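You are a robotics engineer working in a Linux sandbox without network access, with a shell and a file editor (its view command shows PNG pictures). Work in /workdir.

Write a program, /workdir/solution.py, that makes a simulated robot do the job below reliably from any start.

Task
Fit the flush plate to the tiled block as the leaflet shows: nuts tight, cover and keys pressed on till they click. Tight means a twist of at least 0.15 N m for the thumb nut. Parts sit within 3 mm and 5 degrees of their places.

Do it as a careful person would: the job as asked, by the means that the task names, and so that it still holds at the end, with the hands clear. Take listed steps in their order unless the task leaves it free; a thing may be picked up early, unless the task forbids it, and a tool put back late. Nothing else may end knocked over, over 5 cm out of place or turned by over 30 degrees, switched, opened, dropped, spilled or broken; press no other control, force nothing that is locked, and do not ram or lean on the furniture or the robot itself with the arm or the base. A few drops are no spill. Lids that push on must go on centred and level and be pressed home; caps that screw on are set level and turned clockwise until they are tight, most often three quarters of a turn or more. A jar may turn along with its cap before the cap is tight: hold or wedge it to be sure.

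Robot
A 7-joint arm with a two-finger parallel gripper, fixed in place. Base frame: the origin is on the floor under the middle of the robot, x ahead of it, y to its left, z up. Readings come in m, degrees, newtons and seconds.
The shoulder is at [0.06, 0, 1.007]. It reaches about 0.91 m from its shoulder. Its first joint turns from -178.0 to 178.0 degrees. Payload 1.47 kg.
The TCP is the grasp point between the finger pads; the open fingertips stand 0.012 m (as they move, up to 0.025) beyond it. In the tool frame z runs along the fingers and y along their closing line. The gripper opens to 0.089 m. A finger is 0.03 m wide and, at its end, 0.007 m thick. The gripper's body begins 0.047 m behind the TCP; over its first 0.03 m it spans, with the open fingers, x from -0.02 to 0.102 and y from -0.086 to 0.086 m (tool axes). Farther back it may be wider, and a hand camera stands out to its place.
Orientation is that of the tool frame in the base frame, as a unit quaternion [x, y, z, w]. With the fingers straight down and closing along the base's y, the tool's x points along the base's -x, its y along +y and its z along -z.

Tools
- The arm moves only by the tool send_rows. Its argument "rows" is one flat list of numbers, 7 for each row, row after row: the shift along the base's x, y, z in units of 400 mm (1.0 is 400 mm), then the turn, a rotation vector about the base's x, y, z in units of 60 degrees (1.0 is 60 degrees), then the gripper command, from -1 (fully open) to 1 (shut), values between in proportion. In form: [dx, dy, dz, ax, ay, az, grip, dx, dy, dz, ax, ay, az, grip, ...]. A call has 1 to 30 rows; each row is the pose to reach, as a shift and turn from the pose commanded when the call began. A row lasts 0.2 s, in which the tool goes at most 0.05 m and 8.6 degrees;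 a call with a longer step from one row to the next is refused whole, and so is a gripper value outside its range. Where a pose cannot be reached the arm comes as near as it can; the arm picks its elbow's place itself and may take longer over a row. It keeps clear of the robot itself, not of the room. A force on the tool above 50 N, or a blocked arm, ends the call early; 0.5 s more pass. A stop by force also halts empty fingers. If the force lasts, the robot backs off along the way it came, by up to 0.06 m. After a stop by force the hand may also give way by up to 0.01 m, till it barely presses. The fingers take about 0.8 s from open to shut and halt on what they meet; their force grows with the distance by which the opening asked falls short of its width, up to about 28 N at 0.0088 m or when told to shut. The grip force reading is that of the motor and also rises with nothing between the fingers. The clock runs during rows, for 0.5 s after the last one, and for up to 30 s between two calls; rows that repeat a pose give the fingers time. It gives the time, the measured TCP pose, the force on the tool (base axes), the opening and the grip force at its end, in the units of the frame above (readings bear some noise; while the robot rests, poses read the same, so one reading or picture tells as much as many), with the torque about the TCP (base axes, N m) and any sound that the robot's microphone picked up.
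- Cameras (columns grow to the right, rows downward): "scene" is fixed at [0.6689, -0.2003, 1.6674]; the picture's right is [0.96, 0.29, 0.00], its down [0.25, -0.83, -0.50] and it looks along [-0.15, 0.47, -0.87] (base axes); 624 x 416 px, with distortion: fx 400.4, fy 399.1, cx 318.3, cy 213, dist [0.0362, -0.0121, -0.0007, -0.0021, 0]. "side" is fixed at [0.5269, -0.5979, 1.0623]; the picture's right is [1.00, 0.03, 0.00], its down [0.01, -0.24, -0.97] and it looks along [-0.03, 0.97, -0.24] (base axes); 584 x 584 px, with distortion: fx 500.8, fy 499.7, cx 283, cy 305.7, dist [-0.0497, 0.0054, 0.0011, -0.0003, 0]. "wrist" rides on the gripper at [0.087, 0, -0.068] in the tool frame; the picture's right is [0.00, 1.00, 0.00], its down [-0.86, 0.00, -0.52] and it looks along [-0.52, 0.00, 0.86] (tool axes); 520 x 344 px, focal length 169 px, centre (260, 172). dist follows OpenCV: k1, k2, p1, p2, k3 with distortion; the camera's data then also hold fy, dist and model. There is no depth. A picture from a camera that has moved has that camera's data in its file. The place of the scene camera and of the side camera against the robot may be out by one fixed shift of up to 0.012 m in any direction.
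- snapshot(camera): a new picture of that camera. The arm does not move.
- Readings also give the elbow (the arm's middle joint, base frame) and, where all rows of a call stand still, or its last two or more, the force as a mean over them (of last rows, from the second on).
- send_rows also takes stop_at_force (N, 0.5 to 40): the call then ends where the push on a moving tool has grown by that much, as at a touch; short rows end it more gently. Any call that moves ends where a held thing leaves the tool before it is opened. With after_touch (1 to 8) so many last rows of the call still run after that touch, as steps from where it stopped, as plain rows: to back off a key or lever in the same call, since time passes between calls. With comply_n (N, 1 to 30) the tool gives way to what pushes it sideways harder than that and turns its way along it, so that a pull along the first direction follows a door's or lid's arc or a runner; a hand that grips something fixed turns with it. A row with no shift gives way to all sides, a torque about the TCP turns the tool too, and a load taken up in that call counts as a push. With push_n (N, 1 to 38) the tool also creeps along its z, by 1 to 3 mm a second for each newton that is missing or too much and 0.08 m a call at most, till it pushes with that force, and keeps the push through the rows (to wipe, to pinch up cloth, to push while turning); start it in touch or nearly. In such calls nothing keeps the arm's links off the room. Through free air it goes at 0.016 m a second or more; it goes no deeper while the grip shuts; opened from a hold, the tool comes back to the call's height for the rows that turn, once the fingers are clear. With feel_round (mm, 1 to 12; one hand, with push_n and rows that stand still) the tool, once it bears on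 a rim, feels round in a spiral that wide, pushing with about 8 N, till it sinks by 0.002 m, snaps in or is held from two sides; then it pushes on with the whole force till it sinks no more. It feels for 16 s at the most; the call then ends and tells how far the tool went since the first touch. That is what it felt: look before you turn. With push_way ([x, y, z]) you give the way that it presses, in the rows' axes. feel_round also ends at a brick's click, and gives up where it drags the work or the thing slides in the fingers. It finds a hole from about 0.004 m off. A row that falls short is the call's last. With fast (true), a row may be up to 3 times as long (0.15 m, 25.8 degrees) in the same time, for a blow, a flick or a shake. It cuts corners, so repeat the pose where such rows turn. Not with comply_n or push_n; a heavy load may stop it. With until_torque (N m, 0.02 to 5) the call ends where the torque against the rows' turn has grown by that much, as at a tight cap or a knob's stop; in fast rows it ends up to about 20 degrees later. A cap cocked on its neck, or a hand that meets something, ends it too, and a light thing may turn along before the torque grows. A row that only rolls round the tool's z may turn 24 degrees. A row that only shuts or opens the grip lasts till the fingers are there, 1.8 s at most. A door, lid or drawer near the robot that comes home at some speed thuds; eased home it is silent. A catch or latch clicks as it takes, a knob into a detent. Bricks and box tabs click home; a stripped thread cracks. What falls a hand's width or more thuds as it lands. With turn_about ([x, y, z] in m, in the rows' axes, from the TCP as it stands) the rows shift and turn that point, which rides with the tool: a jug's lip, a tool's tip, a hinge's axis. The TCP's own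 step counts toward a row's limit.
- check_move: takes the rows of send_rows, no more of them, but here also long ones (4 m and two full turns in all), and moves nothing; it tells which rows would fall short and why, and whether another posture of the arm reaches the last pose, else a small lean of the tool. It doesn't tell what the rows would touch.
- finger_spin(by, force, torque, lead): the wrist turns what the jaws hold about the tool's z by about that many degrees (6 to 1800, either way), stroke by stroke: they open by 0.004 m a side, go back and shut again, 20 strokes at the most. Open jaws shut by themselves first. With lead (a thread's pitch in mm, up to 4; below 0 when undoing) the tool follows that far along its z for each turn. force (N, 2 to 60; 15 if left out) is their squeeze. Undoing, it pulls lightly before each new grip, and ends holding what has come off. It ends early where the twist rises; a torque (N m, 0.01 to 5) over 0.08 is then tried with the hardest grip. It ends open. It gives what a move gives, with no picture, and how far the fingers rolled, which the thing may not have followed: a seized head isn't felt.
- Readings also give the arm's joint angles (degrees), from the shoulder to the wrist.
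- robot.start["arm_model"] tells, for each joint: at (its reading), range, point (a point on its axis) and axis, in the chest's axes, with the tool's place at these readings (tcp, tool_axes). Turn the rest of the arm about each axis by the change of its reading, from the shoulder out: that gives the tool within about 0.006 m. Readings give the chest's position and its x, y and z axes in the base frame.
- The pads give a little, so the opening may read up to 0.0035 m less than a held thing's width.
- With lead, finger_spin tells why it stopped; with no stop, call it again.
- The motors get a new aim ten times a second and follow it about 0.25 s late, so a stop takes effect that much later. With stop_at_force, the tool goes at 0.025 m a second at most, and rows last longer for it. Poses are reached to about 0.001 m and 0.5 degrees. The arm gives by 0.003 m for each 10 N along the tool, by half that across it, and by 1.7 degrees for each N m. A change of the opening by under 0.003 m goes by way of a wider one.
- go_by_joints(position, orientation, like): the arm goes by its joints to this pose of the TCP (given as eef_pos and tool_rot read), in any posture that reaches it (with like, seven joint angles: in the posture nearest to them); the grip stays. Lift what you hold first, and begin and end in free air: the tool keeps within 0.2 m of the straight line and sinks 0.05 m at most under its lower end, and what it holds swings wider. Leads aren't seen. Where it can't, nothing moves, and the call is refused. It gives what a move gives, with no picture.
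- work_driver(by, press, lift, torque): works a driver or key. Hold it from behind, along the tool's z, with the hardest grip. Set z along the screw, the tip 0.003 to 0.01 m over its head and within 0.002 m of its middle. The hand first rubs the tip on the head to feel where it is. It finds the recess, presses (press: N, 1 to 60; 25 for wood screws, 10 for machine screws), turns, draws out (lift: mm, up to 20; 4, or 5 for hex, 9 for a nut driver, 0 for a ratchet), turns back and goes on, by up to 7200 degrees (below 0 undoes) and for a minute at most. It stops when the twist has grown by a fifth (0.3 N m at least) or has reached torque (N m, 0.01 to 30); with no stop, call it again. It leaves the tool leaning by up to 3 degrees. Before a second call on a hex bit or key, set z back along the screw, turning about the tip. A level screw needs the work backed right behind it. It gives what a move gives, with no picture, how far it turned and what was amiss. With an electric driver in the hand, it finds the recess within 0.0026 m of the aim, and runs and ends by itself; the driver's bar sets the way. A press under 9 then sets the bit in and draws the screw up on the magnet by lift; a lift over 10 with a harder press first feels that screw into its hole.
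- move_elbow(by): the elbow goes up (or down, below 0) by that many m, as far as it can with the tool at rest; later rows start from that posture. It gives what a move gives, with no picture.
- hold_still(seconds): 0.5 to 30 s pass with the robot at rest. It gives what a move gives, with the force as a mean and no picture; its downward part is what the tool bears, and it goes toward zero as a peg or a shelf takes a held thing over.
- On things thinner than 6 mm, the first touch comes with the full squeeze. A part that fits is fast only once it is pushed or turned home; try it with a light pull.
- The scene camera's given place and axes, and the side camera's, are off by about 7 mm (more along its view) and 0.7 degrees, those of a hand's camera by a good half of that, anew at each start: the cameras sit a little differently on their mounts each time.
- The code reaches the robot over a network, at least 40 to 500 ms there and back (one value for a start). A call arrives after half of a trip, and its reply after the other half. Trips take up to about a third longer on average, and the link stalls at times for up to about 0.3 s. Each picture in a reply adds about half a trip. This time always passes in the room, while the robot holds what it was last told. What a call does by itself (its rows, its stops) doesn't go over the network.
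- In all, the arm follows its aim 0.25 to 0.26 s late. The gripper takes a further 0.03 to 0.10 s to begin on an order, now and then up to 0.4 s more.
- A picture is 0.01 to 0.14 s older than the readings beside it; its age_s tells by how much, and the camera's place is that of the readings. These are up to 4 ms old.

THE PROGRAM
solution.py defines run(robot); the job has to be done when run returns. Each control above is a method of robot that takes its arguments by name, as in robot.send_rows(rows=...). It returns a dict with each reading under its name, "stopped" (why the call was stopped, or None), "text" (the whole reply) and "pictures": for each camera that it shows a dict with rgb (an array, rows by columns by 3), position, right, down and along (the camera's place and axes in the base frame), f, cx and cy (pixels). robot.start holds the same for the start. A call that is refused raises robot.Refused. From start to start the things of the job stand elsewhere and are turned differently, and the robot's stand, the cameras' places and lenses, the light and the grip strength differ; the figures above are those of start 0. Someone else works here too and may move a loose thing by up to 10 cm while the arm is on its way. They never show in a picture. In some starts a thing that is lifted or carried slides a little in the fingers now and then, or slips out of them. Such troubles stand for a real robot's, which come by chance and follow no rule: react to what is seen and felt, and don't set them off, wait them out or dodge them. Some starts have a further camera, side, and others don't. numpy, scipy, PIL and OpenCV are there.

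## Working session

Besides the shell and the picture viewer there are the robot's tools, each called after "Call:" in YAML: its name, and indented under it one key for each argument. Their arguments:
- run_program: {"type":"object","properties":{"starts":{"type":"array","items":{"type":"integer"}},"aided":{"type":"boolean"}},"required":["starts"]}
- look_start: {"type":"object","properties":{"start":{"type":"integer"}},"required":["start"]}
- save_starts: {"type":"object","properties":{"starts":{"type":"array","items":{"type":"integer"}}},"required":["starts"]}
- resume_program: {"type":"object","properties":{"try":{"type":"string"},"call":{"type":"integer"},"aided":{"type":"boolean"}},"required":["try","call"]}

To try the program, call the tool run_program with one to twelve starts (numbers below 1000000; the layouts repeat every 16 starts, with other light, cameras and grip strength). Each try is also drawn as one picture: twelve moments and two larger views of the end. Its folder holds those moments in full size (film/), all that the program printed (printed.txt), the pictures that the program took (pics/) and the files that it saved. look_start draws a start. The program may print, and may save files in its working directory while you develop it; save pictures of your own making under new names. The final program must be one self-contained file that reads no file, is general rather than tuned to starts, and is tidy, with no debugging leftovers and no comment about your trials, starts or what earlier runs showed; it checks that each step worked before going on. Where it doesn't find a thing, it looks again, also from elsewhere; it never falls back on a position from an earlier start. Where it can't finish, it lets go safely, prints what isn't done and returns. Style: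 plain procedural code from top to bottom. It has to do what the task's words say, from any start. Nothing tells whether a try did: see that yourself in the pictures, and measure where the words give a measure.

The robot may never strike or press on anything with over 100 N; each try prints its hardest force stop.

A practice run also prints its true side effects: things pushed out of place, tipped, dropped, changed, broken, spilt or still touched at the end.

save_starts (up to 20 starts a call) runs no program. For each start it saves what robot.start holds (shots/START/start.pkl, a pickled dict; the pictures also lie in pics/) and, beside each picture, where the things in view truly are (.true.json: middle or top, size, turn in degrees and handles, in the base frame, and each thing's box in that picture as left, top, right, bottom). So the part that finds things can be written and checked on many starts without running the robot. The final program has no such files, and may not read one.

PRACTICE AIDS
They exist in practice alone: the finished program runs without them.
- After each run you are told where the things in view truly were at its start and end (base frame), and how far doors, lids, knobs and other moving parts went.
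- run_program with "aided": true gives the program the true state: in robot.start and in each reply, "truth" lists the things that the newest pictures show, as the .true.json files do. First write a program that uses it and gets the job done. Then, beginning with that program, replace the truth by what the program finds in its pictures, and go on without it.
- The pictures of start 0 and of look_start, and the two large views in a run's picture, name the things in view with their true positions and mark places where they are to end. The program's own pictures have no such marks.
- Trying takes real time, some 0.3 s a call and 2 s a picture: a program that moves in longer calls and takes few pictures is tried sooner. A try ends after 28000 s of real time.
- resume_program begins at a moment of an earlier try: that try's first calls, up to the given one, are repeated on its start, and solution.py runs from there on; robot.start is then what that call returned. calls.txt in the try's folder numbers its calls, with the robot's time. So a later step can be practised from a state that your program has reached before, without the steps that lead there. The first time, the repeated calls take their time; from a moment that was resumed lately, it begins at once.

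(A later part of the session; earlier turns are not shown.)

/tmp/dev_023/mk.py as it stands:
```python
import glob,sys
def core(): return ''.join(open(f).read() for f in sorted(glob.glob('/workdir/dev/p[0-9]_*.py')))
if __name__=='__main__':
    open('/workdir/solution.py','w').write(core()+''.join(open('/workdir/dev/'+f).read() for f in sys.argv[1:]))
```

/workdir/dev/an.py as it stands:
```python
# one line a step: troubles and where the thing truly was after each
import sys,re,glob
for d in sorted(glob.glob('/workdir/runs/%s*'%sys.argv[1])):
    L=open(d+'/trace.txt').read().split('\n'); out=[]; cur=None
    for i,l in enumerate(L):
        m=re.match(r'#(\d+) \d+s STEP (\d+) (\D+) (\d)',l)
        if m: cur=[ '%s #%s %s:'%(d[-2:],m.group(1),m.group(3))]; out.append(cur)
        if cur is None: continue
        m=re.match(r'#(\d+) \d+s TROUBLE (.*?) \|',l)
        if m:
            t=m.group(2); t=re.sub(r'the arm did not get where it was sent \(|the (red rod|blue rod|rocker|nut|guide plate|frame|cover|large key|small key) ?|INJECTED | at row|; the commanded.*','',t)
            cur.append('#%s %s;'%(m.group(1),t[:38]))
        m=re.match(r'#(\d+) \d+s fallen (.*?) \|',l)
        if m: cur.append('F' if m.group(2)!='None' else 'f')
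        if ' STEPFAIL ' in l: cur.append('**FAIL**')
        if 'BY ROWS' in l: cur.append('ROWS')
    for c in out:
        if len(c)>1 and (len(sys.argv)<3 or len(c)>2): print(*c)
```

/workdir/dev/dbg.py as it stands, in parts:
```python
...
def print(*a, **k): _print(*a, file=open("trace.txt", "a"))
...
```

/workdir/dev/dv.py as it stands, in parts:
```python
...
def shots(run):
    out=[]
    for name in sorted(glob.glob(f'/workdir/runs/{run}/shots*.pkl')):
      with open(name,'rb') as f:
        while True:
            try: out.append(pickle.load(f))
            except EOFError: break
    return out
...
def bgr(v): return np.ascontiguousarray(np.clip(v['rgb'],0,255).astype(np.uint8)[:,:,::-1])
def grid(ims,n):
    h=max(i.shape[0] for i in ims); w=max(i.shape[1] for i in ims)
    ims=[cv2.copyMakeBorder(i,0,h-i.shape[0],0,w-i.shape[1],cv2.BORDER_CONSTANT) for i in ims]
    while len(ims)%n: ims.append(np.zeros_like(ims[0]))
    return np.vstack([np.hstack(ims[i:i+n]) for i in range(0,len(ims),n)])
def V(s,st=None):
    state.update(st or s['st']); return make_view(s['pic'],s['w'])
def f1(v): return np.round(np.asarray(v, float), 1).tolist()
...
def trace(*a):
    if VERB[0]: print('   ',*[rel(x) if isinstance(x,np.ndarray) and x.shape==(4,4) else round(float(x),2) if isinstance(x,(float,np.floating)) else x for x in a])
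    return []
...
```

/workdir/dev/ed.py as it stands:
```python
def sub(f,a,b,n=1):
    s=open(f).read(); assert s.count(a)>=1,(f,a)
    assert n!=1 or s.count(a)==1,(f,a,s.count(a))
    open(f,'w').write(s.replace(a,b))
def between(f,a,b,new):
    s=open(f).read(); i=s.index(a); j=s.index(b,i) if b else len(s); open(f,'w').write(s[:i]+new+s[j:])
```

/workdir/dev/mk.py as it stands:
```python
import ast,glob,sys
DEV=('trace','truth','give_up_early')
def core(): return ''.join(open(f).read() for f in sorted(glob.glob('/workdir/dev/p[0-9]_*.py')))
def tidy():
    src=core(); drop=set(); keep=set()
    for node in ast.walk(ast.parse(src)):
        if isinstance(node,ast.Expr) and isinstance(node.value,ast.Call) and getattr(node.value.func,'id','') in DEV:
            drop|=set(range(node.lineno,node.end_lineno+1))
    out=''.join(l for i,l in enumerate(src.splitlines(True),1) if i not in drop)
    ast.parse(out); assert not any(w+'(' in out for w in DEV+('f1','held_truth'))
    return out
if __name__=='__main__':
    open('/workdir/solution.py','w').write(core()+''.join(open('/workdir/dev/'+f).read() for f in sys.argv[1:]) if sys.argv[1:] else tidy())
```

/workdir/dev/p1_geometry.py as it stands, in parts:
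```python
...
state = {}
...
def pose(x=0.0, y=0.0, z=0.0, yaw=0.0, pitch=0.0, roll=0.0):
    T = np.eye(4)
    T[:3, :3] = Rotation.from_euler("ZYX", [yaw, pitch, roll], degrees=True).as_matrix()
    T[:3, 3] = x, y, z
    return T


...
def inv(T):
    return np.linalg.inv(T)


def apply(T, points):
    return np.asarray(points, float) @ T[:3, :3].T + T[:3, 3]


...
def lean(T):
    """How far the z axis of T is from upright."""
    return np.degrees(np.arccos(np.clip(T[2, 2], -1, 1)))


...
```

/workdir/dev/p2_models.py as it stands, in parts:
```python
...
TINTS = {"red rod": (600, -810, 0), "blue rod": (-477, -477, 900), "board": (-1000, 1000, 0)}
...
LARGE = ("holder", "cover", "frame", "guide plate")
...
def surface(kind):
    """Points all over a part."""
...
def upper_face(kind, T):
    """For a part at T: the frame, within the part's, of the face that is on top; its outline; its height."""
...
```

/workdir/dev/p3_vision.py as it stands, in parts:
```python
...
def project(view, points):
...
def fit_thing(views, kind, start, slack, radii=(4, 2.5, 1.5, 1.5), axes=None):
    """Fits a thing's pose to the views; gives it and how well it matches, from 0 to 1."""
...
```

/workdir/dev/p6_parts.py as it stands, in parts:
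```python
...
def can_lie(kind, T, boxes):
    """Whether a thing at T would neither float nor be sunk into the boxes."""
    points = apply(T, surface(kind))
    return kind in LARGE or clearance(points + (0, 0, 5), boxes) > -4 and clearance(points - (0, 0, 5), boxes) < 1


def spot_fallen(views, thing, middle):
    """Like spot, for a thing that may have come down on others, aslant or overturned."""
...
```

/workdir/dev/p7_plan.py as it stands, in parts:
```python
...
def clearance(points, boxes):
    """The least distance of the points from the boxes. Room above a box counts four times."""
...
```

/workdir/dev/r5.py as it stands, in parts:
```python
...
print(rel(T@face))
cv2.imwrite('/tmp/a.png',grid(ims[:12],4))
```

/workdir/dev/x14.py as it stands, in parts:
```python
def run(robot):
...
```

Call:
run_program:
  starts: [160,161,163,165,166,169]
  aided: true

```text
start 160: the program ran to its end; ended at 1279 s after 580 calls; force stops 0; side effects: none; picture: runs/042_start160/film.png
truly, at the start (base frame, m): rocker middle [0.312, 0.517, 0.754], turned -143.0 degrees; push rod middle [0.778, 0.007, 0.747], turned -49.0 degrees; rocker middle [0.314, 0.367, 0.748], turned -150.0 degrees; push rod middle [0.7, -0.053, 0.747], turned -172.0 degrees; guide plate middle [0.177, 0.606, 0.754], turned -48.0 degrees; mounting frame middle [0.322, 0.659, 0.753], turned -48.0 degrees; thumb nut middle [0.839, 0.133, 0.745], turned -125.0 degrees; thumb nut middle [0.478, 0.161, 0.745], turned -78.0 degrees; cover plate middle [0.728, 0.233, 0.758], turned -45.0 degrees; large flush key middle [0.413, 0.263, 0.748], turned -126.0 degrees; small flush key middle [0.664, 0.067, 0.754], turned 81.0 degrees; tiled block middle [0.491, 0.414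, 0.769], turned -45.0 degrees; key board middle [0.686, 0.191, 0.758], turned -45.0 degrees
truly, at the end (base frame, m): rocker middle [0.518, 0.402, 0.768], turned 136.0 degrees; push rod middle [0.475, 0.432, 0.779], turned 45.0 degrees; rocker middle [0.48, 0.44, 0.768], turned -45.0 degrees; push rod middle [0.51, 0.394, 0.779], turned 140.0 degrees; guide plate middle [0.492, 0.413, 0.789], turned -45.0 degrees; mounting frame middle [0.492, 0.414, 0.793], turned 135.0 degrees; thumb nut middle [0.839, 0.133, 0.745], turned -125.0 degrees; thumb nut middle [0.549, 0.356, 0.795], turned -151.0 degrees; cover plate middle [0.491, 0.414, 0.798], turned -45.0 degrees; large flush key middle [0.471, 0.434, 0.808], turned 135.0 degrees; small flush key middle [0.511, 0.394, 0.808], turned 136.0 degrees; tiled block middle [0.491, 0.414, 0.769], turned -45.0 degrees; rocker board middle [0.276, 0.618, 0.744], turned -48.0 degrees; key board middle [0.686, 0.191, 0.758], turned -45.0 degrees; flush plate leaflet middle [0.676, 0.655, 0.873], turned -48.0 degrees
failed steps []

start 161: the program ran to its end; ended at 838 s after 389 calls; force stops 0; side effects: none; picture: runs/042_start161/film.png
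truly, at the start (base frame, m): rocker middle [0.319, 0.096, 0.748], turned -179.0 degrees; push rod middle [0.381, -0.4, 0.753], turned -8.0 degrees; rocker middle [0.349, -0.029, 0.748], turned -7.0 degrees; push rod middle [0.297, -0.569, 0.747], turned -79.0 degrees; guide plate middle [0.393, 0.24, 0.754], turned -88.0 degrees; mounting frame middle [0.538, 0.187, 0.753], turned -88.0 degrees; thumb nut middle [0.297, -0.365, 0.745], turned 27.0 degrees; thumb nut middle [0.377, -0.359, 0.751], turned 20.0 degrees; cover plate middle [0.53, -0.4, 0.758], turned -90.0 degrees; large flush key middle [0.334, -0.196, 0.748], turned -35.0 degrees; small flush key middle [0.545, -0.594, 0.748], turned -113.0 degrees; key board middle [0.47, -0.4, 0.758], turned -90.0 degrees; tiled block middle [0.49, -0.105, 0.769], turned -90.0 degrees
truly, at the end (base frame, m): rocker middle [0.501, -0.131, 0.768], turned -90.0 degrees; push rod middle [0.489, -0.078, 0.779], turned -14.0 degrees; rocker middle [0.5, -0.078, 0.768], turned -90.0 degrees; push rod middle [0.49, -0.13, 0.779], turned 165.0 degrees; guide plate middle [0.489, -0.105, 0.789], turned -90.0 degrees; mounting frame middle [0.49, -0.105, 0.793], turned 90.0 degrees; thumb nut middle [0.297, -0.365, 0.745], turned 27.0 degrees; thumb nut middle [0.49, -0.187, 0.795], turned -30.0 degrees; cover plate middle [0.49, -0.105, 0.798], turned -90.0 degrees; large flush key middle [0.49, -0.076, 0.808], turned -90.0 degrees; small flush key middle [0.49, -0.133, 0.808], turned 90.0 degrees; tiled block middle [0.49, -0.105, 0.769], turned -90.0 degrees; rocker board middle [0.476, 0.185, 0.744], turned -88.0 degrees; flush plate leaflet middle [0.79, -0.159, 0.873], turned -95.0 degrees; key board middle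 [0.47, -0.4, 0.758], turned -90.0 degrees
failed steps []

start 163: the program ran to its end; ended at 1101 s after 494 calls; force stops 0; side effects: none; picture: runs/042_start163/film.png
truly, at the start (base frame, m): rocker middle [0.264, 0.457, 0.754], turned 128.0 degrees; push rod middle [0.71, 0.008, 0.747], turned -40.0 degrees; rocker middle [0.306, 0.333, 0.748], turned -91.0 degrees; push rod middle [0.777, 0.004, 0.747], turned 149.0 degrees; guide plate middle [0.161, 0.602, 0.754], turned -47.0 degrees; mounting frame middle [0.305, 0.658, 0.753], turned -47.0 degrees; thumb nut middle [0.442, 0.188, 0.745], turned -89.0 degrees; thumb nut middle [0.565, 0.074, 0.745], turned -118.0 degrees; cover plate middle [0.728, 0.233, 0.758], turned -45.0 degrees; large flush key middle [0.564, 0.193, 0.754], turned -45.0 degrees; small flush key middle [0.624, 0.109, 0.754], turned 87.0 degrees; key board middle [0.686, 0.191, 0.758], turned -45.0 degrees
truly, at the end (base frame, m): rocker middle [0.518, 0.403, 0.768], turned -45.0 degrees; push rod middle [0.474, 0.432, 0.779], turned 6.0 degrees; rocker middle [0.481, 0.439, 0.768], turned -45.0 degrees; push rod middle [0.511, 0.395, 0.779], turned 1.0 degrees; guide plate middle [0.492, 0.414, 0.789], turned -45.0 degrees; mounting frame middle [0.492, 0.413, 0.793], turned 135.0 degrees; thumb nut middle [0.549, 0.356, 0.795], turned -104.0 degrees; thumb nut middle [0.565, 0.074, 0.745], turned -118.0 degrees; cover plate middle [0.491, 0.414, 0.798], turned -45.0 degrees; large flush key middle [0.471, 0.434, 0.808], turned 135.0 degrees; small flush key middle [0.511, 0.394, 0.808], turned -45.0 degrees; tiled block middle [0.491, 0.414, 0.769], turned -45.0 degrees; key board middle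 [0.686, 0.191, 0.758], turned -45.0 degrees; rocker board middle [0.259, 0.615, 0.744], turned -47.0 degrees; flush plate leaflet middle [0.753, 0.582, 0.873], turned -41.0 degrees
failed steps []

start 165: the program ran to its end; ended at 1335 s after 748 calls; force stops 0; side effects: none; picture: runs/042_start165/film.png
truly, at the start (base frame, m): rocker middle [0.281, 0.279, 0.748], turned 126.0 degrees; push rod middle [0.739, -0.025, 0.747], turned -106.0 degrees; rocker middle [0.045, 0.454, 0.748], turned 48.0 degrees; push rod middle [0.46, 0.124, 0.753], turned 12.0 degrees; guide plate middle [0.11, 0.535, 0.754], turned -47.0 degrees; mounting frame middle [0.254, 0.589, 0.753], turned -47.0 degrees; thumb nut middle [0.676, -0.133, 0.745], turned -178.0 degrees; thumb nut middle [0.571, -0.022, 0.751], turned -157.0 degrees; cover plate middle [0.654, 0.159, 0.758], turned -46.0 degrees; large flush key middle [0.555, 0.075, 0.754], turned 4.0 degrees; small flush key middle [0.33, 0.221, 0.748], turned 147.0 degrees; key board middle [0.611, 0.117, 0.758], turned -46.0 degrees; tiled block middle [0.421, 0.343, 0.769], turned -45.0 degrees
truly, at the end (base frame, m): rocker middle [0.41, 0.369, 0.768], turned -45.0 degrees; push rod middle [0.402, 0.361, 0.779], turned 44.0 degrees; rocker middle [0.447, 0.332, 0.768], turned -45.0 degrees; push rod middle [0.439, 0.324, 0.779], turned -136.0 degrees; guide plate middle [0.421, 0.343, 0.789], turned -45.0 degrees; mounting frame middle [0.421, 0.343, 0.793], turned 135.0 degrees; thumb nut middle [0.676, -0.133, 0.745], turned -178.0 degrees; thumb nut middle [0.259, 0.389, 0.745], turned -137.0 degrees; cover plate middle [0.421, 0.343, 0.798], turned -45.0 degrees; large flush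 key middle [0.489, 0.211, 0.777], turned 45.0 degrees; small flush key middle [0.44, 0.323, 0.808], turned 135.0 degrees; tiled block middle [0.421, 0.343, 0.769], turned -45.0 degrees; rocker board middle [0.209, 0.547, 0.744], turned -47.0 degrees; key board middle [0.611, 0.117, 0.758], turned -46.0 degrees; flush plate leaflet middle [0.639, 0.553, 0.873], turned -52.0 degrees
failed steps [5, 9]

start 166: the program ran to its end; ended at 1383 s after 597 calls; force stops 0; side effects: none; picture: runs/042_start166/film.png
truly, at the start (base frame, m): rocker middle [0.306, 0.364, 0.748], turned 34.0 degrees; push rod middle [0.566, 0.038, 0.747], turned -136.0 degrees; rocker middle [0.306, 0.501, 0.754], turned -31.0 degrees; push rod middle [0.521, 0.141, 0.75], turned -71.0 degrees; guide plate middle [0.18, 0.609, 0.754], turned -50.0 degrees; mounting frame middle [0.327, 0.657, 0.753], turned -50.0 degrees; thumb nut middle [0.681, -0.063, 0.745], turned -129.0 degrees; thumb nut middle [0.813, 0.029, 0.745], turned -172.0 degrees; cover plate middle [0.728, 0.233, 0.758], turned -45.0 degrees; large flush key middle [0.412, 0.271, 0.748], turned 170.0 degrees; small flush key middle [0.617, 0.139, 0.754], turned -45.0 degrees; tiled block middle [0.491, 0.414, 0.769], turned -45.0 degrees
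truly, at the end (base frame, m): rocker middle [0.517, 0.403, 0.768], turned -45.0 degrees; push rod middle [0.474, 0.432, 0.779], turned 6.0 degrees; rocker middle [0.481, 0.44, 0.768], turned -45.0 degrees; push rod middle [0.51, 0.395, 0.779], turned -150.0 degrees; guide plate middle [0.492, 0.413, 0.789], turned -45.0 degrees; mounting frame middle [0.492, 0.414, 0.793], turned 135.0 degrees; thumb nut middle [0.681, -0.063, 0.745], turned -129.0 degrees; thumb nut middle [0.549, 0.356, 0.795], turned 135.0 degrees; cover plate middle [0.491, 0.414, 0.798], turned -45.0 degrees; large flush key middle [0.471, 0.434, 0.808], turned 135.0 degrees; small flush key middle [0.511, 0.394, 0.808], turned -45.0 degrees; tiled block middle [0.491, 0.414, 0.769], turned -45.0 degrees; rocker board middle [0.28, 0.617, 0.744], turned -50.0 degrees; flush plate leaflet middle [0.703, 0.626, 0.873], turned -45.0 degrees; key board middle [0.686, 0.191, 0.758], turned -45.0 degrees
failed steps []

start 169: the program ran to its end; ended at 830 s after 403 calls; force stops 0; side effects: none; picture: runs/042_start169/film.png
truly, at the start (base frame, m): rocker middle [0.156, 0.488, 0.748], turned -132.0 degrees; push rod middle [0.704, 0.063, 0.753], turned 59.0 degrees; rocker middle [0.392, 0.294, 0.748], turned 117.0 degrees; push rod middle [0.586, 0.104, 0.756], turned -14.0 degrees; guide plate middle [0.195, 0.574, 0.754], turned -45.0 degrees; mounting frame middle [0.337, 0.634, 0.753], turned -45.0 degrees; thumb nut middle [0.59, 0.054, 0.745], turned 105.0 degrees; thumb nut middle [0.613, 0.009, 0.745], turned -176.0 degrees; cover plate middle [0.764, 0.198, 0.758], turned -45.0 degrees; large flush key middle [0.461, 0.221, 0.748], turned 97.0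 degrees; small flush key middle [0.769, -0.07, 0.748], turned 56.0 degrees; rocker board middle [0.293, 0.59, 0.744], turned -45.0 degrees; tiled block middle [0.527, 0.378, 0.769], turned -45.0 degrees
truly, at the end (base frame, m): rocker middle [0.553, 0.367, 0.768], turned -45.0 degrees; push rod middle [0.509, 0.396, 0.779], turned -66.0 degrees; rocker middle [0.516, 0.404, 0.768], turned -45.0 degrees; push rod middle [0.547, 0.36, 0.779], turned -150.0 degrees; guide plate middle [0.527, 0.378, 0.789], turned -45.0 degrees; mounting frame middle [0.527, 0.379, 0.793], turned 135.0 degrees; thumb nut middle [0.585, 0.32, 0.795], turned 37.0 degrees; thumb nut middle [0.613, 0.009, 0.745], turned -176.0 degrees; cover plate middle [0.527, 0.378, 0.798], turned -45.0 degrees; large flush key middle [0.506, 0.399, 0.808], turned 135.0 degrees; small flush key middle [0.547, 0.358, 0.808], turned -45.0 degrees; tiled block middle [0.527, 0.378, 0.769], turned -45.0 degrees; key board middle [0.721, 0.156, 0.758], turned -45.0 degrees; rocker board middle [0.293, 0.59, 0.744], turned -45.0 degrees; flush plate leaflet middle [0.683, 0.65, 0.873], turned -57.0 degrees; teal mailer front wall middle [0.553, 0.461, 0.483], turned to 0.0 degrees (shut 90.0, open 0.0)
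truly, parts that move: teal mailer front wall turns from 90 (shut) to 0 (open) degrees: 0 at the start, 0 to 0 on the way, 0 at the end; teal mailer right front ear turns from 90 (shut) to 0 (open) degrees: -0 at the start, -0 to -0 on the way, -0 at the end; teal mailer left front ear turns from 90 (shut) to 0 (open) degrees: -0 at the start, -0 to -0 on the way, -0 at the end; teal mailer left inner wall turns from 90 (shut) to 0 (open) degrees: 0 at the start, 0 to 0 on the way, 0 at the end; teal mailer right wall top turns from 90 (shut) to 0 (open) degrees: 0 at the start, 0 to 0 on the way, 0 at the end; teal mailer right outer wall turns from 90 (shut) to 0 (open) degrees: 0 at the start, 0 to 0 on the way, 0 at the end; teal mailer right inner wall turns from 90 (shut) to 0 (open) degrees: 0 at the start, 0 to 0 on the way, 0 at the end
failed steps []
```

```bash
cd /workdir/dev; python3 an.py 042 | cut -c1-260; echo; grep -v "fallen?" ../runs/042_start160/trace.txt | grep -n "truth rocker\|plan\|STEP [012] " | cut -c1-170 | head -40
```

```text
60 #20 rocker: #32 drop 8 of 16); F #54 slipped out of the fingers; F
60 #86 rocker: #99 drop 6 of 16); F
60 #135 guide plate: #147 drop 13 of 20); F
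60 #183 frame: #195 drop 15 of 26); F
60 #228 nut: #241 drop 6 of 13); F
60 #316 blue rod: #333 drop 17 of 23); F
60 #365 cover: #379 drop 9 of 17); F
60 #410 large key: #422 drop 6 of 13); F
60 #496 small key: #510 drop 17 of 22); F
61 #22 rocker: #37 drop 4 of 14); F F
61 #167 nut: #181 drop 9 of 12); F
61 #212 red rod: #227 drop 11 of 20); F
61 #338 small key: #352 drop 21 of 30); F
63 #20 rocker: #32 drop 7 of 12); F
63 #88 guide plate: #100 drop 14 of 21); F
63 #160 nut: #172 drop 8 of 13); F #197 is upside down, for its thread does no;
63 #263 red rod: #277 drop 15 of 30); F
63 #328 blue rod: #334 is not where it was; #354 drop 19 of 30); F
63 #429 large key: #441 drop 7 of 16); F
65 #86 guide plate: #99 drop 12 of 20); F
65 #135 frame: #140 is not where it was; #161 drop 14 of 26); F
65 #190 nut: #203 drop 27 of 30); F #225 the fingers did not close on ; F f #266 was not found; f f #305 was not found; f f #342 was not found; F f #381 was not found; **FAIL**
65 #381 red rod: #395 drop 18 of 30); F
65 #449 blue rod: #463 drop 15 of 28); F
65 #520 large key: #534 drop 10 of 20); f f f #575 was not found; f F f #618 was not found; f f f #661 was not found; f f f #698 was not found; **FAIL**
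65 #698 small key: #710 drop 5 of 11); F
66 #58 rocker: #71 drop 6 of 12); F
66 #122 frame: #135 drop 15 of 25); F
66 #167 nut: #179 drop 18 of 30); F #220 is upside down, for its thread does no;
66 #290 red rod: #304 drop 11 of 24); F
66 #424 large key: #437 drop 7 of 12); F
66 #511 small key: #524 drop 11 of 16); F
69 #60 rocker: #75 drop 14 of 23); F
69 #104 guide plate: #108 is not where it was; #127 drop 10 of 18); F
69 #251 cover: #264 drop 10 of 17); F
69 #295 large key: #310 drop 7 of 13); F

2:#20 31s STEP 0 rocker 1 | tcp [392.7, -137.7, 130.3] F [-0.2, 0.3, 0.4] w 88.8  
5:   truth rocker [-92.6, -158.7, -37.8] yaw -105.0 tilt 0 z [-46.0, -30.0]
6:#24 55s plan True 10.15 16 6 [-15.1, 0.0, -0.0] [0.0, -13.0, -13.0] [-26.0, 10.5, -10.0] [0.0, 0.0, 0.0] | tcp [-102.9, -153.9, 11.5] F [-0.3, -0.5, 0.1] w 27.8  
10:   truth rocker [-200.1, -54.0, -31.8] yaw -98.0 tilt 0 z [-40.0, -24.0]
11:   truth rocker [-92.6, -158.7, -37.8] yaw -105.0 tilt 1 z [-46.0, -30.0]
14:   truth rocker [-200.1, -53.9, -31.8] yaw -98.0 tilt 0 z [-40.0, -24.0]
15:   truth rocker [-60.1, -82.2, 8.2] yaw -57.0 tilt 0 z [0.0, 16.0]
18:   truth rocker [-60.1, -82.2, 8.2] yaw -57.0 tilt 0 z [0.0, 16.0]
19:#47 104s plan True 8.97 16 6 [32.5, 0.0, -0.0] [0.0, -13.0, -13.0] [-26.0, 10.5, -10.0] [0.0, 0.0, 0.0] | tcp [-69.4, -90.3, 55.1] F [-0.4, 0.5, -0.5] w 27.6  
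23:   truth rocker [-200.1, -53.9, -31.8] yaw -98.0 tilt 0 z [-40.0, -24.0]
24:   truth rocker [-60.1, -82.2, 8.2] yaw -57.0 tilt 0 z [0.0, 16.0]
26:   truth rocker [-200.1, -53.9, -31.8] yaw -98.0 tilt 0 z [-40.0, -24.0]
27:   truth rocker [-26.8, 10.4, -17.8] yaw -2.0 tilt 0 z [-26.0, -10.0]
30:   truth rocker [-26.8, 10.4, -17.8] yaw -2.0 tilt 0 z [-26.0, -10.0]
31:#65 143s plan True 11.13 16 6 [88.0, 0.2, 9.2] [0.0, -13.0, -6.0] [-26.0, 10.5, -10.0] [0.0, 0.0, 0.0] | tcp [-18.5, -3.3, 34.2] F [0.0, -0.1, -1.0] w 27.7  
40:   truth rocker [-26.8, 10.4, -17.8] yaw -0.0 tilt 0 z [-26.0, -10.0]
41:#86 171s STEP 1 rocker 1 | tcp [-7.7, -11.5, 43.1] F [-0.5, -0.2, -0.5] w 88.7  
44:   truth rocker [-200.0, -54.0, -31.8] yaw -98.0 tilt 0 z [-40.0, -24.0]
45:#91 180s plan True 10.19 16 6 [-7.8, 0.0, -0.0] [0.0, -13.0, -13.0] [26.0, 10.5, -10.0] [0.0, 0.0, 0.0] | tcp [-213.7, -51.4, 14.8] F [-0.3, -0.6, -0.7] w 28.6  
49:   truth rocker [-200.0, -54.0, -31.8] yaw -98.0 tilt 0 z [-40.0, -24.0]
50:   truth rocker [-26.8, 10.3, -17.8] yaw -0.0 tilt 0 z [-26.0, -10.0]
53:   truth rocker [-190.8, -60.4, -31.8] yaw -13.0 tilt 180 z [-40.0, -24.0]
54:   truth rocker [-26.8, 10.3, -17.8] yaw -0.0 tilt 0 z [-26.0, -10.0]
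57:   truth rocker [-190.8, -60.4, -31.8] yaw -13.0 tilt 180 z [-40.0, -24.0]
58:#112 231s plan True 13.92 16 6 [-102.4, -0.2, -6.8] [0.0, -13.0, -6.0] [26.0, 10.5, -10.0] [0.0, 0.0, 0.0] | tcp [-183.2, -51.4, 25.7] F [0.2, -0.2, -0.1] w 28.1  
67:   truth rocker [27.0, 10.3, -17.8] yaw -179.0 tilt 180 z [-26.0, -10.0]
68:#135 266s STEP 2 guide plate 1 | tcp [43.6, -13.0, 42.6] F [0.9, -0.2, 0.1] w 88.8  
72:#139 273s plan True 8.17 10 6 [87.1, 0.0, -0.0] [0.0, -0.0, 1.6] [0.0, 0.0, -0.2] [0.0, 0.0, 0.0] | tcp [-360.8, -86.1, 18.1] F [0.4, 0.5, 0.2] w 21.7  
83:#160 324s plan True 8.03 10 6 [89.9, 0.3, -23.8] [0.0, -0.0, 1.6] [0.0, 0.0, -0.2] [180.0, 0.0, 0.0] | tcp [-171.0, -27.6, 45.2] F [-0.1, 0.8, 0.2] w 21.6  
97:#187 358s plan True 9.45 12 6 [177.2, 0.0, -0.0] [0.0, -49.0, 1.6] [0.0, 0.0, 4.0] [180.0, 0.0, 0.0] | tcp [-297.1, 6.0, 17.9] F [-0.2, 0.2, 0.2] w 24.3  
108:#208 406s plan True 8.98 12 6 [85.9, 0.0, -0.0] [0.0, -49.0, 1.6] [0.0, 0.0, 4.0] [0.0, 0.0, 0.0] | tcp [-39.8, 23.5, 58.6] F [0.0, -0.1, -0.4] w 23.6  
119:#232 437s plan True 8.02 24 6 [74.5, 0.0, -0.0] [-0.0, 0.0, -9.0] [82.0, 0.0, 21.0] [60.0, 0.0, 0.0] | tcp [167.6, -187.7, 7.6] F [0.9, -0.2, 0.3] w 35.5  
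132:#256 497s plan False 30.89 24 6 [134.9, -18.0, -0.0] [0.0, -5.1, -1.4] [-231.1, -111.7, -27.2] [24.2, 0.0, 0.0] | tcp [132.3, -105.9, 45.4] F [0.3, 0.2, 0.0] w 29.2  
138:#271 544s plan True 8.01 24 6 [114.2, 0.0, -0.0] [0.0, -0.0, -9.0] [82.0, 0.0, 21.0] [0.0, 0.0, 0.0] | tcp [-233.0, -111.3, 16.4] F [0.7, 0.2, 0.3] w 35.8  
155:#298 746s plan True 18.88 14 6 [-93.7, -18.0, -0.0] [-0.0, 1.7, -0.9] [-25.2, 0.1, 23.0] [96.2, 0.0, -90.0] | tcp [489.4, -103.8, 12.2] F [-0.5, 0.0, 0.0] w 26.0  
166:#325 796s plan True 17.78 14 6 [143.0, -18.0, -0.0] [-0.0, 1.7, -0.9] [26.8, 0.1, 23.0] [-98.8, 0.0, -90.0] | tcp [459.9, -171.7, 11.5] F [-0.7, -0.4, 0.5] w 25.8  
180:#348 834s plan True 17.94 14 6 [179.6, -3.0, -0.0] [-0.0, 1.7, -0.9] [26.8, 0.1, 23.0] [-98.8, 0.0, -90.0] | tcp [155.0, -58.9, 19.2] F [0.4, 0.3, -0.7] w 26.0  
189:#370 869s plan True 9.33 11.8 6 [90.0, 10.0, -0.0] [3.1, 1.0, -6.4] [-0.1, 0.4, 23.8] [0.2, 0.0, 0.0] | tcp [298.1, 36.5, 28.7] F [-0.5, 0.8, 0.5] w 23.7  
200:#392 931s plan True 9.27 11.8 6 [87.5, 9.6, 17.3] [3.1, 1.0, -6.4] [-0.1, 0.4, 23.8] [0.2, 0.0, 0.0] | tcp [179.7, 13.7, 56.9] F [-0.2, 0.6, 0.9] w 23.9  
212:#414 959s plan True 10.57 64 6 [99.6, 0.0, -0.0] [0.0, 0.0, -6.0] [-29.0, -0.3, 30.0] [-179.7, 0.0, 0.0] | tcp [53.1, -161.7, 10.9] F [-0.1, 0.1, 0.8] w 75.9  
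```

```bash
cd /workdir/dev; grep -v "fallen?" ../runs/042_start165/trace.txt | awk '/STEP 5 /,/STEP 6 /' | cut -c1-150 | head -32; echo ...;  grep -v "fallen?" ../runs/042_start165/trace.txt | awk '/STEP 9 /,/STEP 10 /' | cut -c1-150 | head -32
```

```text
#190 290s STEP 5 nut 1 | tcp [18.9, -22.4, 57.6] F [-0.4, 0.1, 1.2] w 88.8  
#192 293s locate nut [364.8, -152.3, -29.2] [44.5, 0.0, 0.0] 3 0.9 | tcp [336.8, -176.0, 77.6] F [0.3, -0.5, 0.6] w 88.8  
#194 301s refit nut [364.5, -152.2, -28.8] [44.5, -0.5, 0.0] 0.8 | tcp [366.4, -152.4, 18.0] F [0.4, 1.0, -0.7] w 36.1  
   truth thumb nut [364.1, -151.6, -35.2] yaw -112.0 tilt 0 z [-40.0, -29.0]
#194 301s plan False 23.09 24 6 [44.5, 0.0, -0.0] [1.0, -0.0, -7.0] [-226.2, -68.5, -27.2] [116.5, 0.0, 0.0] | tcp [366.4, -152.4, 18.0] F [0.4, 1.0, 
#198 312s down [365.3, -151.5, -10.8] [44.5, 0.0, 180.0] | tcp [366.0, -150.4, -10.8] F [0.8, 0.0, 0.0] w 36.1  
#203 323s TROUBLE the arm did not get where it was sent (INJECTED drop at row 27 of 30) | tcp [-157.2, -78.2, 41.5] F [0.1, -0.3, -0.1] w 0.0 INJECTED
   truth thumb nut [516.8, -155.8, -41.2] yaw -133.0 tilt 0 z [-46.0, -35.0]
   truth thumb nut [364.1, -151.6, -35.2] yaw -112.0 tilt 0 z [-40.0, -29.0]
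#210 331s block again [0.3, 0.1, 0.0] [0.0, 0.0, 0.0] 0.94 | tcp [-0.7, -39.4, 150.5] F [0.8, -0.2, 0.4] w 89.0  
#214 335s fallen [-146.8, -84.8, -34.4] [43.3, 14.8, 17.8] | tcp [-201.7, -64.1, 132.3] F [-0.3, -0.1, -0.4] w 89.0  
   truth thumb nut [516.8, -155.8, -41.2] yaw -133.0 tilt 0 z [-46.0, -35.0]
   truth thumb nut [-147.2, -84.7, -41.2] yaw -92.0 tilt 180 z [-46.0, -35.0]
#216 340s locate nut [-146.6, -84.7, -34.5] [43.3, 14.8, 17.8] 1 0.62 | tcp [-153.8, -64.5, 76.5] F [-0.1, 0.3, -0.4] w 89.0  
#218 354s refit nut [-146.6, -84.9, -34.4] [43.1, 14.1, 17.0] 0.4 | tcp [-152.5, -83.9, 13.7] F [0.7, 0.0, 0.0] w 36.2  
   truth thumb nut [-147.2, -84.7, -41.2] yaw -92.0 tilt 180 z [-46.0, -35.0]
#218 354s plan False 29.43 24 6 [178.1, -0.0, -0.0] [-2.7, 2.4, -4.2] [-226.2, -68.5, -23.5] [-18.5, 14.1, 17.0] | tcp [-152.5, -83.9, 13.7] F [0.7, 0
#221 368s down [-151.4, -84.6, -12.0] [178.1, 0.0, 180.0] | tcp [-152.3, -84.0, -12.5] F [0.2, -0.9, 1.1] w 36.2  
#225 373s TROUBLE the fingers did not close on the nut | tcp [-152.3, -84.6, -10.8] F [-0.2, -0.5, 4.4] w 0.0  
   truth thumb nut [516.8, -155.8, -41.2] yaw -133.0 tilt 0 z [-46.0, -35.0]
   truth thumb nut [-147.2, -84.7, -41.2] yaw -92.0 tilt 180 z [-46.0, -35.0]
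#230 381s locate nut None 0 0.48 | tcp [-152.7, -64.6, 76.5] F [0.3, -0.5, -0.3] w 89.0  
#234 384s fallen [-147.3, -81.9, -34.6] [45.2, 4.2, 5.3] | tcp [-190.4, -68.1, 134.8] F [0.0, -0.7, 0.3] w 89.0  
   truth thumb nut [516.8, -155.8, -41.2] yaw -133.0 tilt 0 z [-46.0, -35.0]
   truth thumb nut [-147.2, -81.8, -41.2] yaw -92.0 tilt 180 z [-46.0, -35.0]
#236 389s locate nut None 0 0.5 | tcp [-154.6, -63.2, 76.8] F [-1.0, -0.3, -0.4] w 89.0  
#266 444s fallen None | tcp [-35.5, 29.0, 133.1] F [0.2, -0.1, 0.2] w 89.0  
   truth thumb nut [516.9, -155.8, -41.2] yaw -133.0 tilt 0 z [-46.0, -35.0]
   truth thumb nut [-147.2, -81.8, -41.2] yaw -92.0 tilt 180 z [-46.0, -35.0]
#266 444s TROUBLE the nut was not found | tcp [-35.5, 29.0, 133.1] F [0.2, -0.1, 0.2] w 89.0  
   truth thumb nut [516.9, -155.8, -41.2] yaw -133.0 tilt 0 z [-46.0, -35.0]
   truth thumb nut [-147.2, -81.8, -41.2] yaw -92.0 tilt 180 z [-46.0, -35.0]
...
#520 883s STEP 9 large key 1 | tcp [18.5, -25.0, 78.1] F [-0.2, -0.3, 0.2] w 88.7  
#522 887s locate large key [284.7, -95.0, -23.9] [49.4, -0.0, -0.0] 2 1.0 | tcp [262.2, -123.8, 77.5] F [0.0, -0.5, -0.6] w 88.7  
#524 889s refit large key [284.7, -94.7, -24.1] [49.4, 1.0, -0.2] 0.97 | tcp [284.3, -96.6, 15.7] F [-0.6, 0.1, 0.2] w 75.9  
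   truth large flush key [284.2, -94.3, -32.2] yaw 49.0 tilt 0 z [-40.0, -24.0]
#524 889s plan True 10.52 64 6 [49.4, 0.0, -0.0] [0.0, 0.0, -6.0] [-29.1, 0.1, 30.0] [179.8, 0.0, 0.0] | tcp [284.3, -96.6, 15.7] F [-0.6, 0.1, 0.2] w
#529 894s down [284.7, -94.7, -10.2] [49.4, 0.0, 180.0] | tcp [284.2, -94.3, -9.8] F [-1.0, 1.4, 0.1] w 75.9  
#531 895s hold q 0.89 shift [0.1, 0.2, 0.2] turn [-0.0, -0.7, 0.1] TRUE [-0.2, 0.2, 0.2] tilt 0 | tcp [285.0, -93.7, -9.7] F [-0.1, -0.3, 0.1] w 64.3 
#534 901s TROUBLE the arm did not get where it was sent (INJECTED drop at row 10 of 20) | tcp [139.8, -51.5, 66.0] F [0.0, 0.1, 0.2] w 0.0 INJECTED dr
   truth large flush key [284.2, -94.3, -32.2] yaw 50.0 tilt 0 z [-40.0, -24.0]
#539 908s block again [-0.1, 0.1, 23.7] [-0.1, 0.0, 0.0] 0.93 | tcp [0.7, -38.5, 152.2] F [-0.1, -0.2, 0.2] w 88.7  
#545 914s fallen None | tcp [118.5, -9.9, 134.0] F [0.0, -0.3, 1.7] w 88.7  
   truth large flush key [141.3, -44.9, -9.2] yaw 90.0 tilt 71 z [-42.0, 24.0]
#549 932s fallen None | tcp [276.4, -48.9, 135.4] F [1.0, 0.3, -0.7] w 88.7  
   truth large flush key [141.3, -44.9, -9.2] yaw 90.0 tilt 71 z [-42.0, 24.0]
#575 982s fallen None | tcp [-36.1, 30.8, 133.6] F [-0.4, -0.2, -0.9] w 88.7  
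   truth large flush key [141.3, -44.9, -9.2] yaw 90.0 tilt 71 z [-42.0, 24.0]
#575 982s TROUBLE the large key was not found | tcp [-36.1, 30.8, 133.6] F [-0.4, -0.2, -0.9] w 88.7  
   truth large flush key [141.3, -44.9, -9.2] yaw 90.0 tilt 71 z [-42.0, 24.0]
#582 1001s fallen None | tcp [149.0, -5.1, 131.9] F [0.6, -0.6, 0.2] w 88.7  
   truth large flush key [141.3, -44.9, -9.2] yaw 90.0 tilt 71 z [-42.0, 24.0]
#586 1017s fallen [146.3, -45.3, -4.6] [87.5, 0.3, 43.2] | tcp [294.2, -63.1, 133.3] F [-0.3, -0.7, 0.3] w 88.7  
   truth large flush key [141.3, -44.9, -9.2] yaw 90.0 tilt 71 z [-42.0, 24.0]
#588 1031s locate large key None 0 0.35 | tcp [133.1, -81.1, 74.8] F [-0.2, -0.1, -0.5] w 88.7  
#618 1070s fallen None | tcp [-4.9, 57.4, 129.2] F [-0.4, -0.1, -0.3] w 88.7  
   truth large flush key [141.3, -44.9, -9.2] yaw 90.0 tilt 71 z [-42.0, 24.0]
#618 1070s TROUBLE the large key was not found | tcp [-4.9, 57.4, 129.2] F [-0.4, -0.1, -0.3] w 88.7  
   truth large flush key [141.3, -44.9, -9.2] yaw 90.0 tilt 71 z [-42.0, 24.0]
#623 1088s block again [-0.1, -0.4, 23.7] [-0.2, 0.0, 0.0] 0.92 | tcp [-2.4, -40.3, 150.8] F [-1.2, -1.1, 0.5] w 88.7  
#627 1093s fallen None | tcp [78.3, -73.1, 136.1] F [0.4, 0.5, -0.5] w 88.7  
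   truth large flush key [141.3, -44.9, -9.2] yaw 90.0 tilt 71 z [-42.0, 24.0]
#633 1115s fallen None | tcp [231.1, -99.0, 131.0] F [-0.4, -0.2, 0.0] w 88.7  
   truth large flush key [141.3, -44.9, -9.2] yaw 90.0 tilt 71 z [-42.0, 24.0]
```

```bash
cd /workdir/dev; cat > r6.py <<'E'
import dv,os
from dv import *
ims=[]
def add(run,ns,P,r=32,k=5):
    S={s['n']:s for s in shots(run)}
    for n in ns:
        s=S[max(m for m in S if m<=n)]; v=V(s); p=project(v,apply(state['block'],[P]))[0].astype(int)
        im=cv2.copyMakeBorder(bgr(v),100,100,100,100,0)[p[1]+100-r:p[1]+100+r,p[0]+100-r:p[0]+100+r]
        im=cv2.resize(im,(250,250),interpolation=cv2.INTER_CUBIC); cv2.putText(im,run[-3:]+' '+str(s['n']),(4,16),0,0.55,(0,255,255),2); ims.append(im)
add('042_start160',(88,91),(-200,-54,-30),42); add('042_start160',(109,112),(-191,-60,-30),42); add('042_start160',(135,),(0,10,-14),70)
add('042_start165',(212,214,216,218,230),(-147,-84,-38),26)
add('042_start165',(543,545,547,549,588),(141,-45,-9),48)
cv2.imwrite('/tmp/a.png',grid(ims,5))
E
rm -f /tmp/a.png; OMP_NUM_THREADS=1 python3 r6.py
```

```text
(no output)
```

View /tmp/a.png

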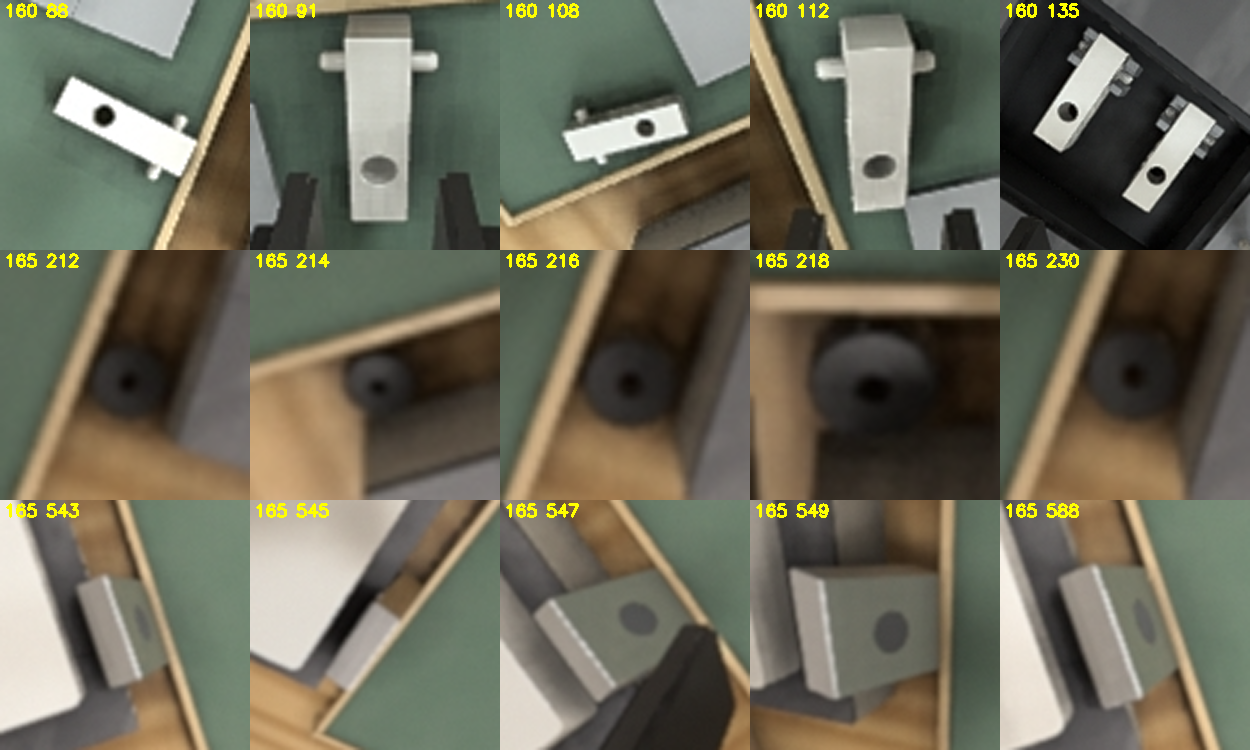

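```bash
cd /workdir/dev; python3 - <<'E'
from ed import sub
sub('p6_parts.py','''    """Whether a thing at T would neither float nor be sunk into the boxes."""
    points = apply(T, surface(kind))
    return kind in LARGE or clearance(points + (0, 0, 5), boxes) > -4 and clearance(points - (0, 0, 5), boxes) < 1
''','''    """Whether a thing at T would neither float nor be sunk into the boxes. One that is hard to find may lean on them."""
    points, leeway = apply(T, surface(kind)), 16 if state["searches"] else 4
    return kind in LARGE or clearance(points + (0, 0, 5), boxes) > -leeway and clearance(points - (0, 0, 5), boxes) < 1
''')
E
cat > r7.py <<'E'
import dv,os
from dv import *
L=[]; dv.trace=lambda *a: L.append(a)
S={s['n']:s for s in shots('042_start165')}
for a,b in ((543,545),(547,549),(580,582),(584,586),(625,627),(631,633)):
    pair=[S[max(m for m in S if m<=n)] for n in (a,b)]
    vs=[V(s,pair[-1]['st']) for s in pair]; state['searches']=1
    th=[t for t in state['things'] if t['kind']=='large key'][0]
    cam=vs[0]['camera']; mid=cam[:3,3]+cam[:3,2]*(state['table']-cam[2,3])/cam[2,2]
    L.clear(); t0=time.time(); fo=spot_fallen(vs,th,mid)
    print([s['n'] for s in pair],f1(apply(inv(state['block']),mid)),len(fo),round(time.time()-t0))
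    for l in sorted(L,key=lambda l:-l[3])[:4]: print('  ',l[1],f1(apply(inv(state['block'])@l[2]@upper_face('large key',l[2])[0],(0,0,0))),round(lean(l[2])),round(l[3],2),l[4],l[5])
E
OMP_NUM_THREADS=1 python3 r7.py
```

```text
[543, 545] [135.9, -56.5, -46.0] 1 13
   (90, 0) [1.0, -1.8, 19.6] 75 0.96 True True
   (0, 90) [131.7, -45.5, 19.3] 83 0.79 True True
   (0, 90) [131.7, -45.5, 19.7] 83 0.79 True True
   (0, 90) [131.7, -45.5, 19.0] 84 0.78 True True
[547, 549] [280.0, -96.6, -46.0] 0 13
   (0, 90) [130.8, -45.4, 19.5] 78 0.79 True True
   (0, 90) [131.3, -45.3, 20.0] 78 0.76 True True
   (0, 90) [131.7, -45.2, 20.6] 79 0.71 True True
   (0, 90) [350.6, -78.8, 60.0] 91 0.7 True True
[580, 582] [98.9, -28.3, -46.0] 4 13
   (0, 90) [131.7, -45.7, 20.1] 77 0.98 True True
   (0, 90) [131.8, -45.7, 20.1] 77 0.97 True True
   (0, 90) [131.8, -45.7, 20.2] 77 0.97 True True
   (90, 0) [-1.9, 0.7, 12.4] 84 0.85 True False
[584, 586] [245.1, -71.6, -46.0] 8 13
   (0, 90) [149.4, 7.1, 20.5] 82 0.71 True True
   (90, 0) [149.2, 13.2, 20.2] 83 0.71 True False
   (0, 90) [149.5, 7.0, 20.9] 83 0.7 True True
   (90, 0) [142.9, 17.4, 6.3] 88 0.67 True True
[625, 627] [136.3, -38.4, -46.0] 3 13
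   (0, 90) [131.8, -45.5, 20.3] 79 0.97 True True
   (0, 90) [131.8, -45.5, 20.2] 79 0.96 True True
   (0, 90) [131.8, -45.5, 20.2] 79 0.95 True True
   (90, 0) [131.9, -52.3, 20.2] 79 0.75 True True
[631, 633] [262.0, -139.7, -46.0] 0 11
   (0, 90) [356.9, -84.0, 34.1] 95 0.82 True True
   (0, 90) [357.5, -83.7, 32.8] 95 0.82 True True
   (90, 0) [366.5, -73.3, 7.6] 94 0.66 True True
   (90, 0) [371.2, -72.5, 5.5] 90 0.62 True True
```

```bash
cd /workdir/dev; cat > r8.py <<'E'
# nut fits, old and new tint, against the truth
import dv,os,re
from dv import *
old=dv.tinted
def make(w):
    def new(view,kind):
        if kind!='nut' or not w: return old(view,kind)
        dv.TINTS['wood']=(w,0,-w)
        return dict(view,rgb=view['rgb']+0.5*np.maximum(old(view,'board')['rgb'],old(view,'wood')['rgb']))
    return new
res={w:[] for w in (0,150,300)}
for run in sorted(glob.glob('/workdir/runs/038_*')+glob.glob('/workdir/runs/042_*')):
    run=os.path.basename(run); S=shots(run)
    for n in [int(m) for m in re.findall(r'^#(\d+) \S+ refit nut',open(f'/workdir/runs/{run}/trace.txt').read(),re.M)]:
        pair=[s for s in S if s['n']<=n][-2:]
        tr=[t for t in pair[-1]['truth'] or [] if t['name']=='thumb nut']
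        if not tr: continue
        for w in res:
            vs=[V(s,pair[-1]['st']) for s in pair]; dv.tinted=make(w)
            t=min(tr,key=lambda t:np.linalg.norm(1000*np.array(t['centre'])-vs[1]['tool'][:3,3]))
            if 20<t['tilt']<160: break
            c=1000*np.array(t['centre'])+np.mean(state['offsets'],0); T0=pose(*c+(0.7,-0.7,5.5))
            T,q=fit_thing(vs,'nut',T0,(3,3,2,2,2,0),(8,5,3,2,1.5,1.5))
            q1=[fit_thing([v],'nut',T,(0.01,)*6,(1.5,1.5))[1] for v in vs]
            res[w].append((*(apply(T,(0,0,-5.5))-c),lean(T),q,*q1))
            if q1[0]<0.7 or q1[1]<0.55: print(run,n,w,np.array(res[w][-1]))
for w,r in res.items():
    r=np.array(r); print(w,len(r),'xy rms',np.sqrt((r[:,:2]**2).sum(1).mean()).round(2),'max',np.linalg.norm(r[:,:2],axis=1).max().round(2),'z',r[:,2].mean().round(2),r[:,2].std().round(2),'lean',r[:,3].mean().round(1),r[:,3].max().round(1),'q',r[:,4:].mean(0),r[:,4:].min(0))
E
OMP_NUM_THREADS=1 python3 r8.py
```

```text
038_start156 191 0 [-0.46 -0.46  0.32  0.64  0.69  0.47  0.9 ]
038_start156 191 150 [-0.46 -0.46  0.35  0.79  0.77  0.55  0.96]
038_start156 191 300 [-0.42 -0.43  0.5   0.98  0.82  0.62  0.96]
042_start165 218 0 [ 0.2  -0.57  0.6   0.65  0.56  0.5   0.62]
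042_start165 218 150 [ 0.13 -0.44  0.68  0.59  0.61  0.54  0.68]
042_start165 218 300 [ 0.66 -1.06 -0.46  0.47  0.66  0.62  0.7 ]
0 50 xy rms 0.51 max 1.17 z 0.53 0.37 lean 0.9 2.8 q [0.91 0.9  0.92] [0.56 0.47 0.6 ]
150 50 xy rms 0.51 max 1.12 z 0.54 0.35 lean 0.8 2.3 q [0.92 0.91 0.94] [0.61 0.54 0.68]
300 50 xy rms 0.53 max 1.25 z 0.51 0.4 lean 0.8 2.2 q [0.92 0.92 0.94] [0.66 0.62 0.7 ]
```

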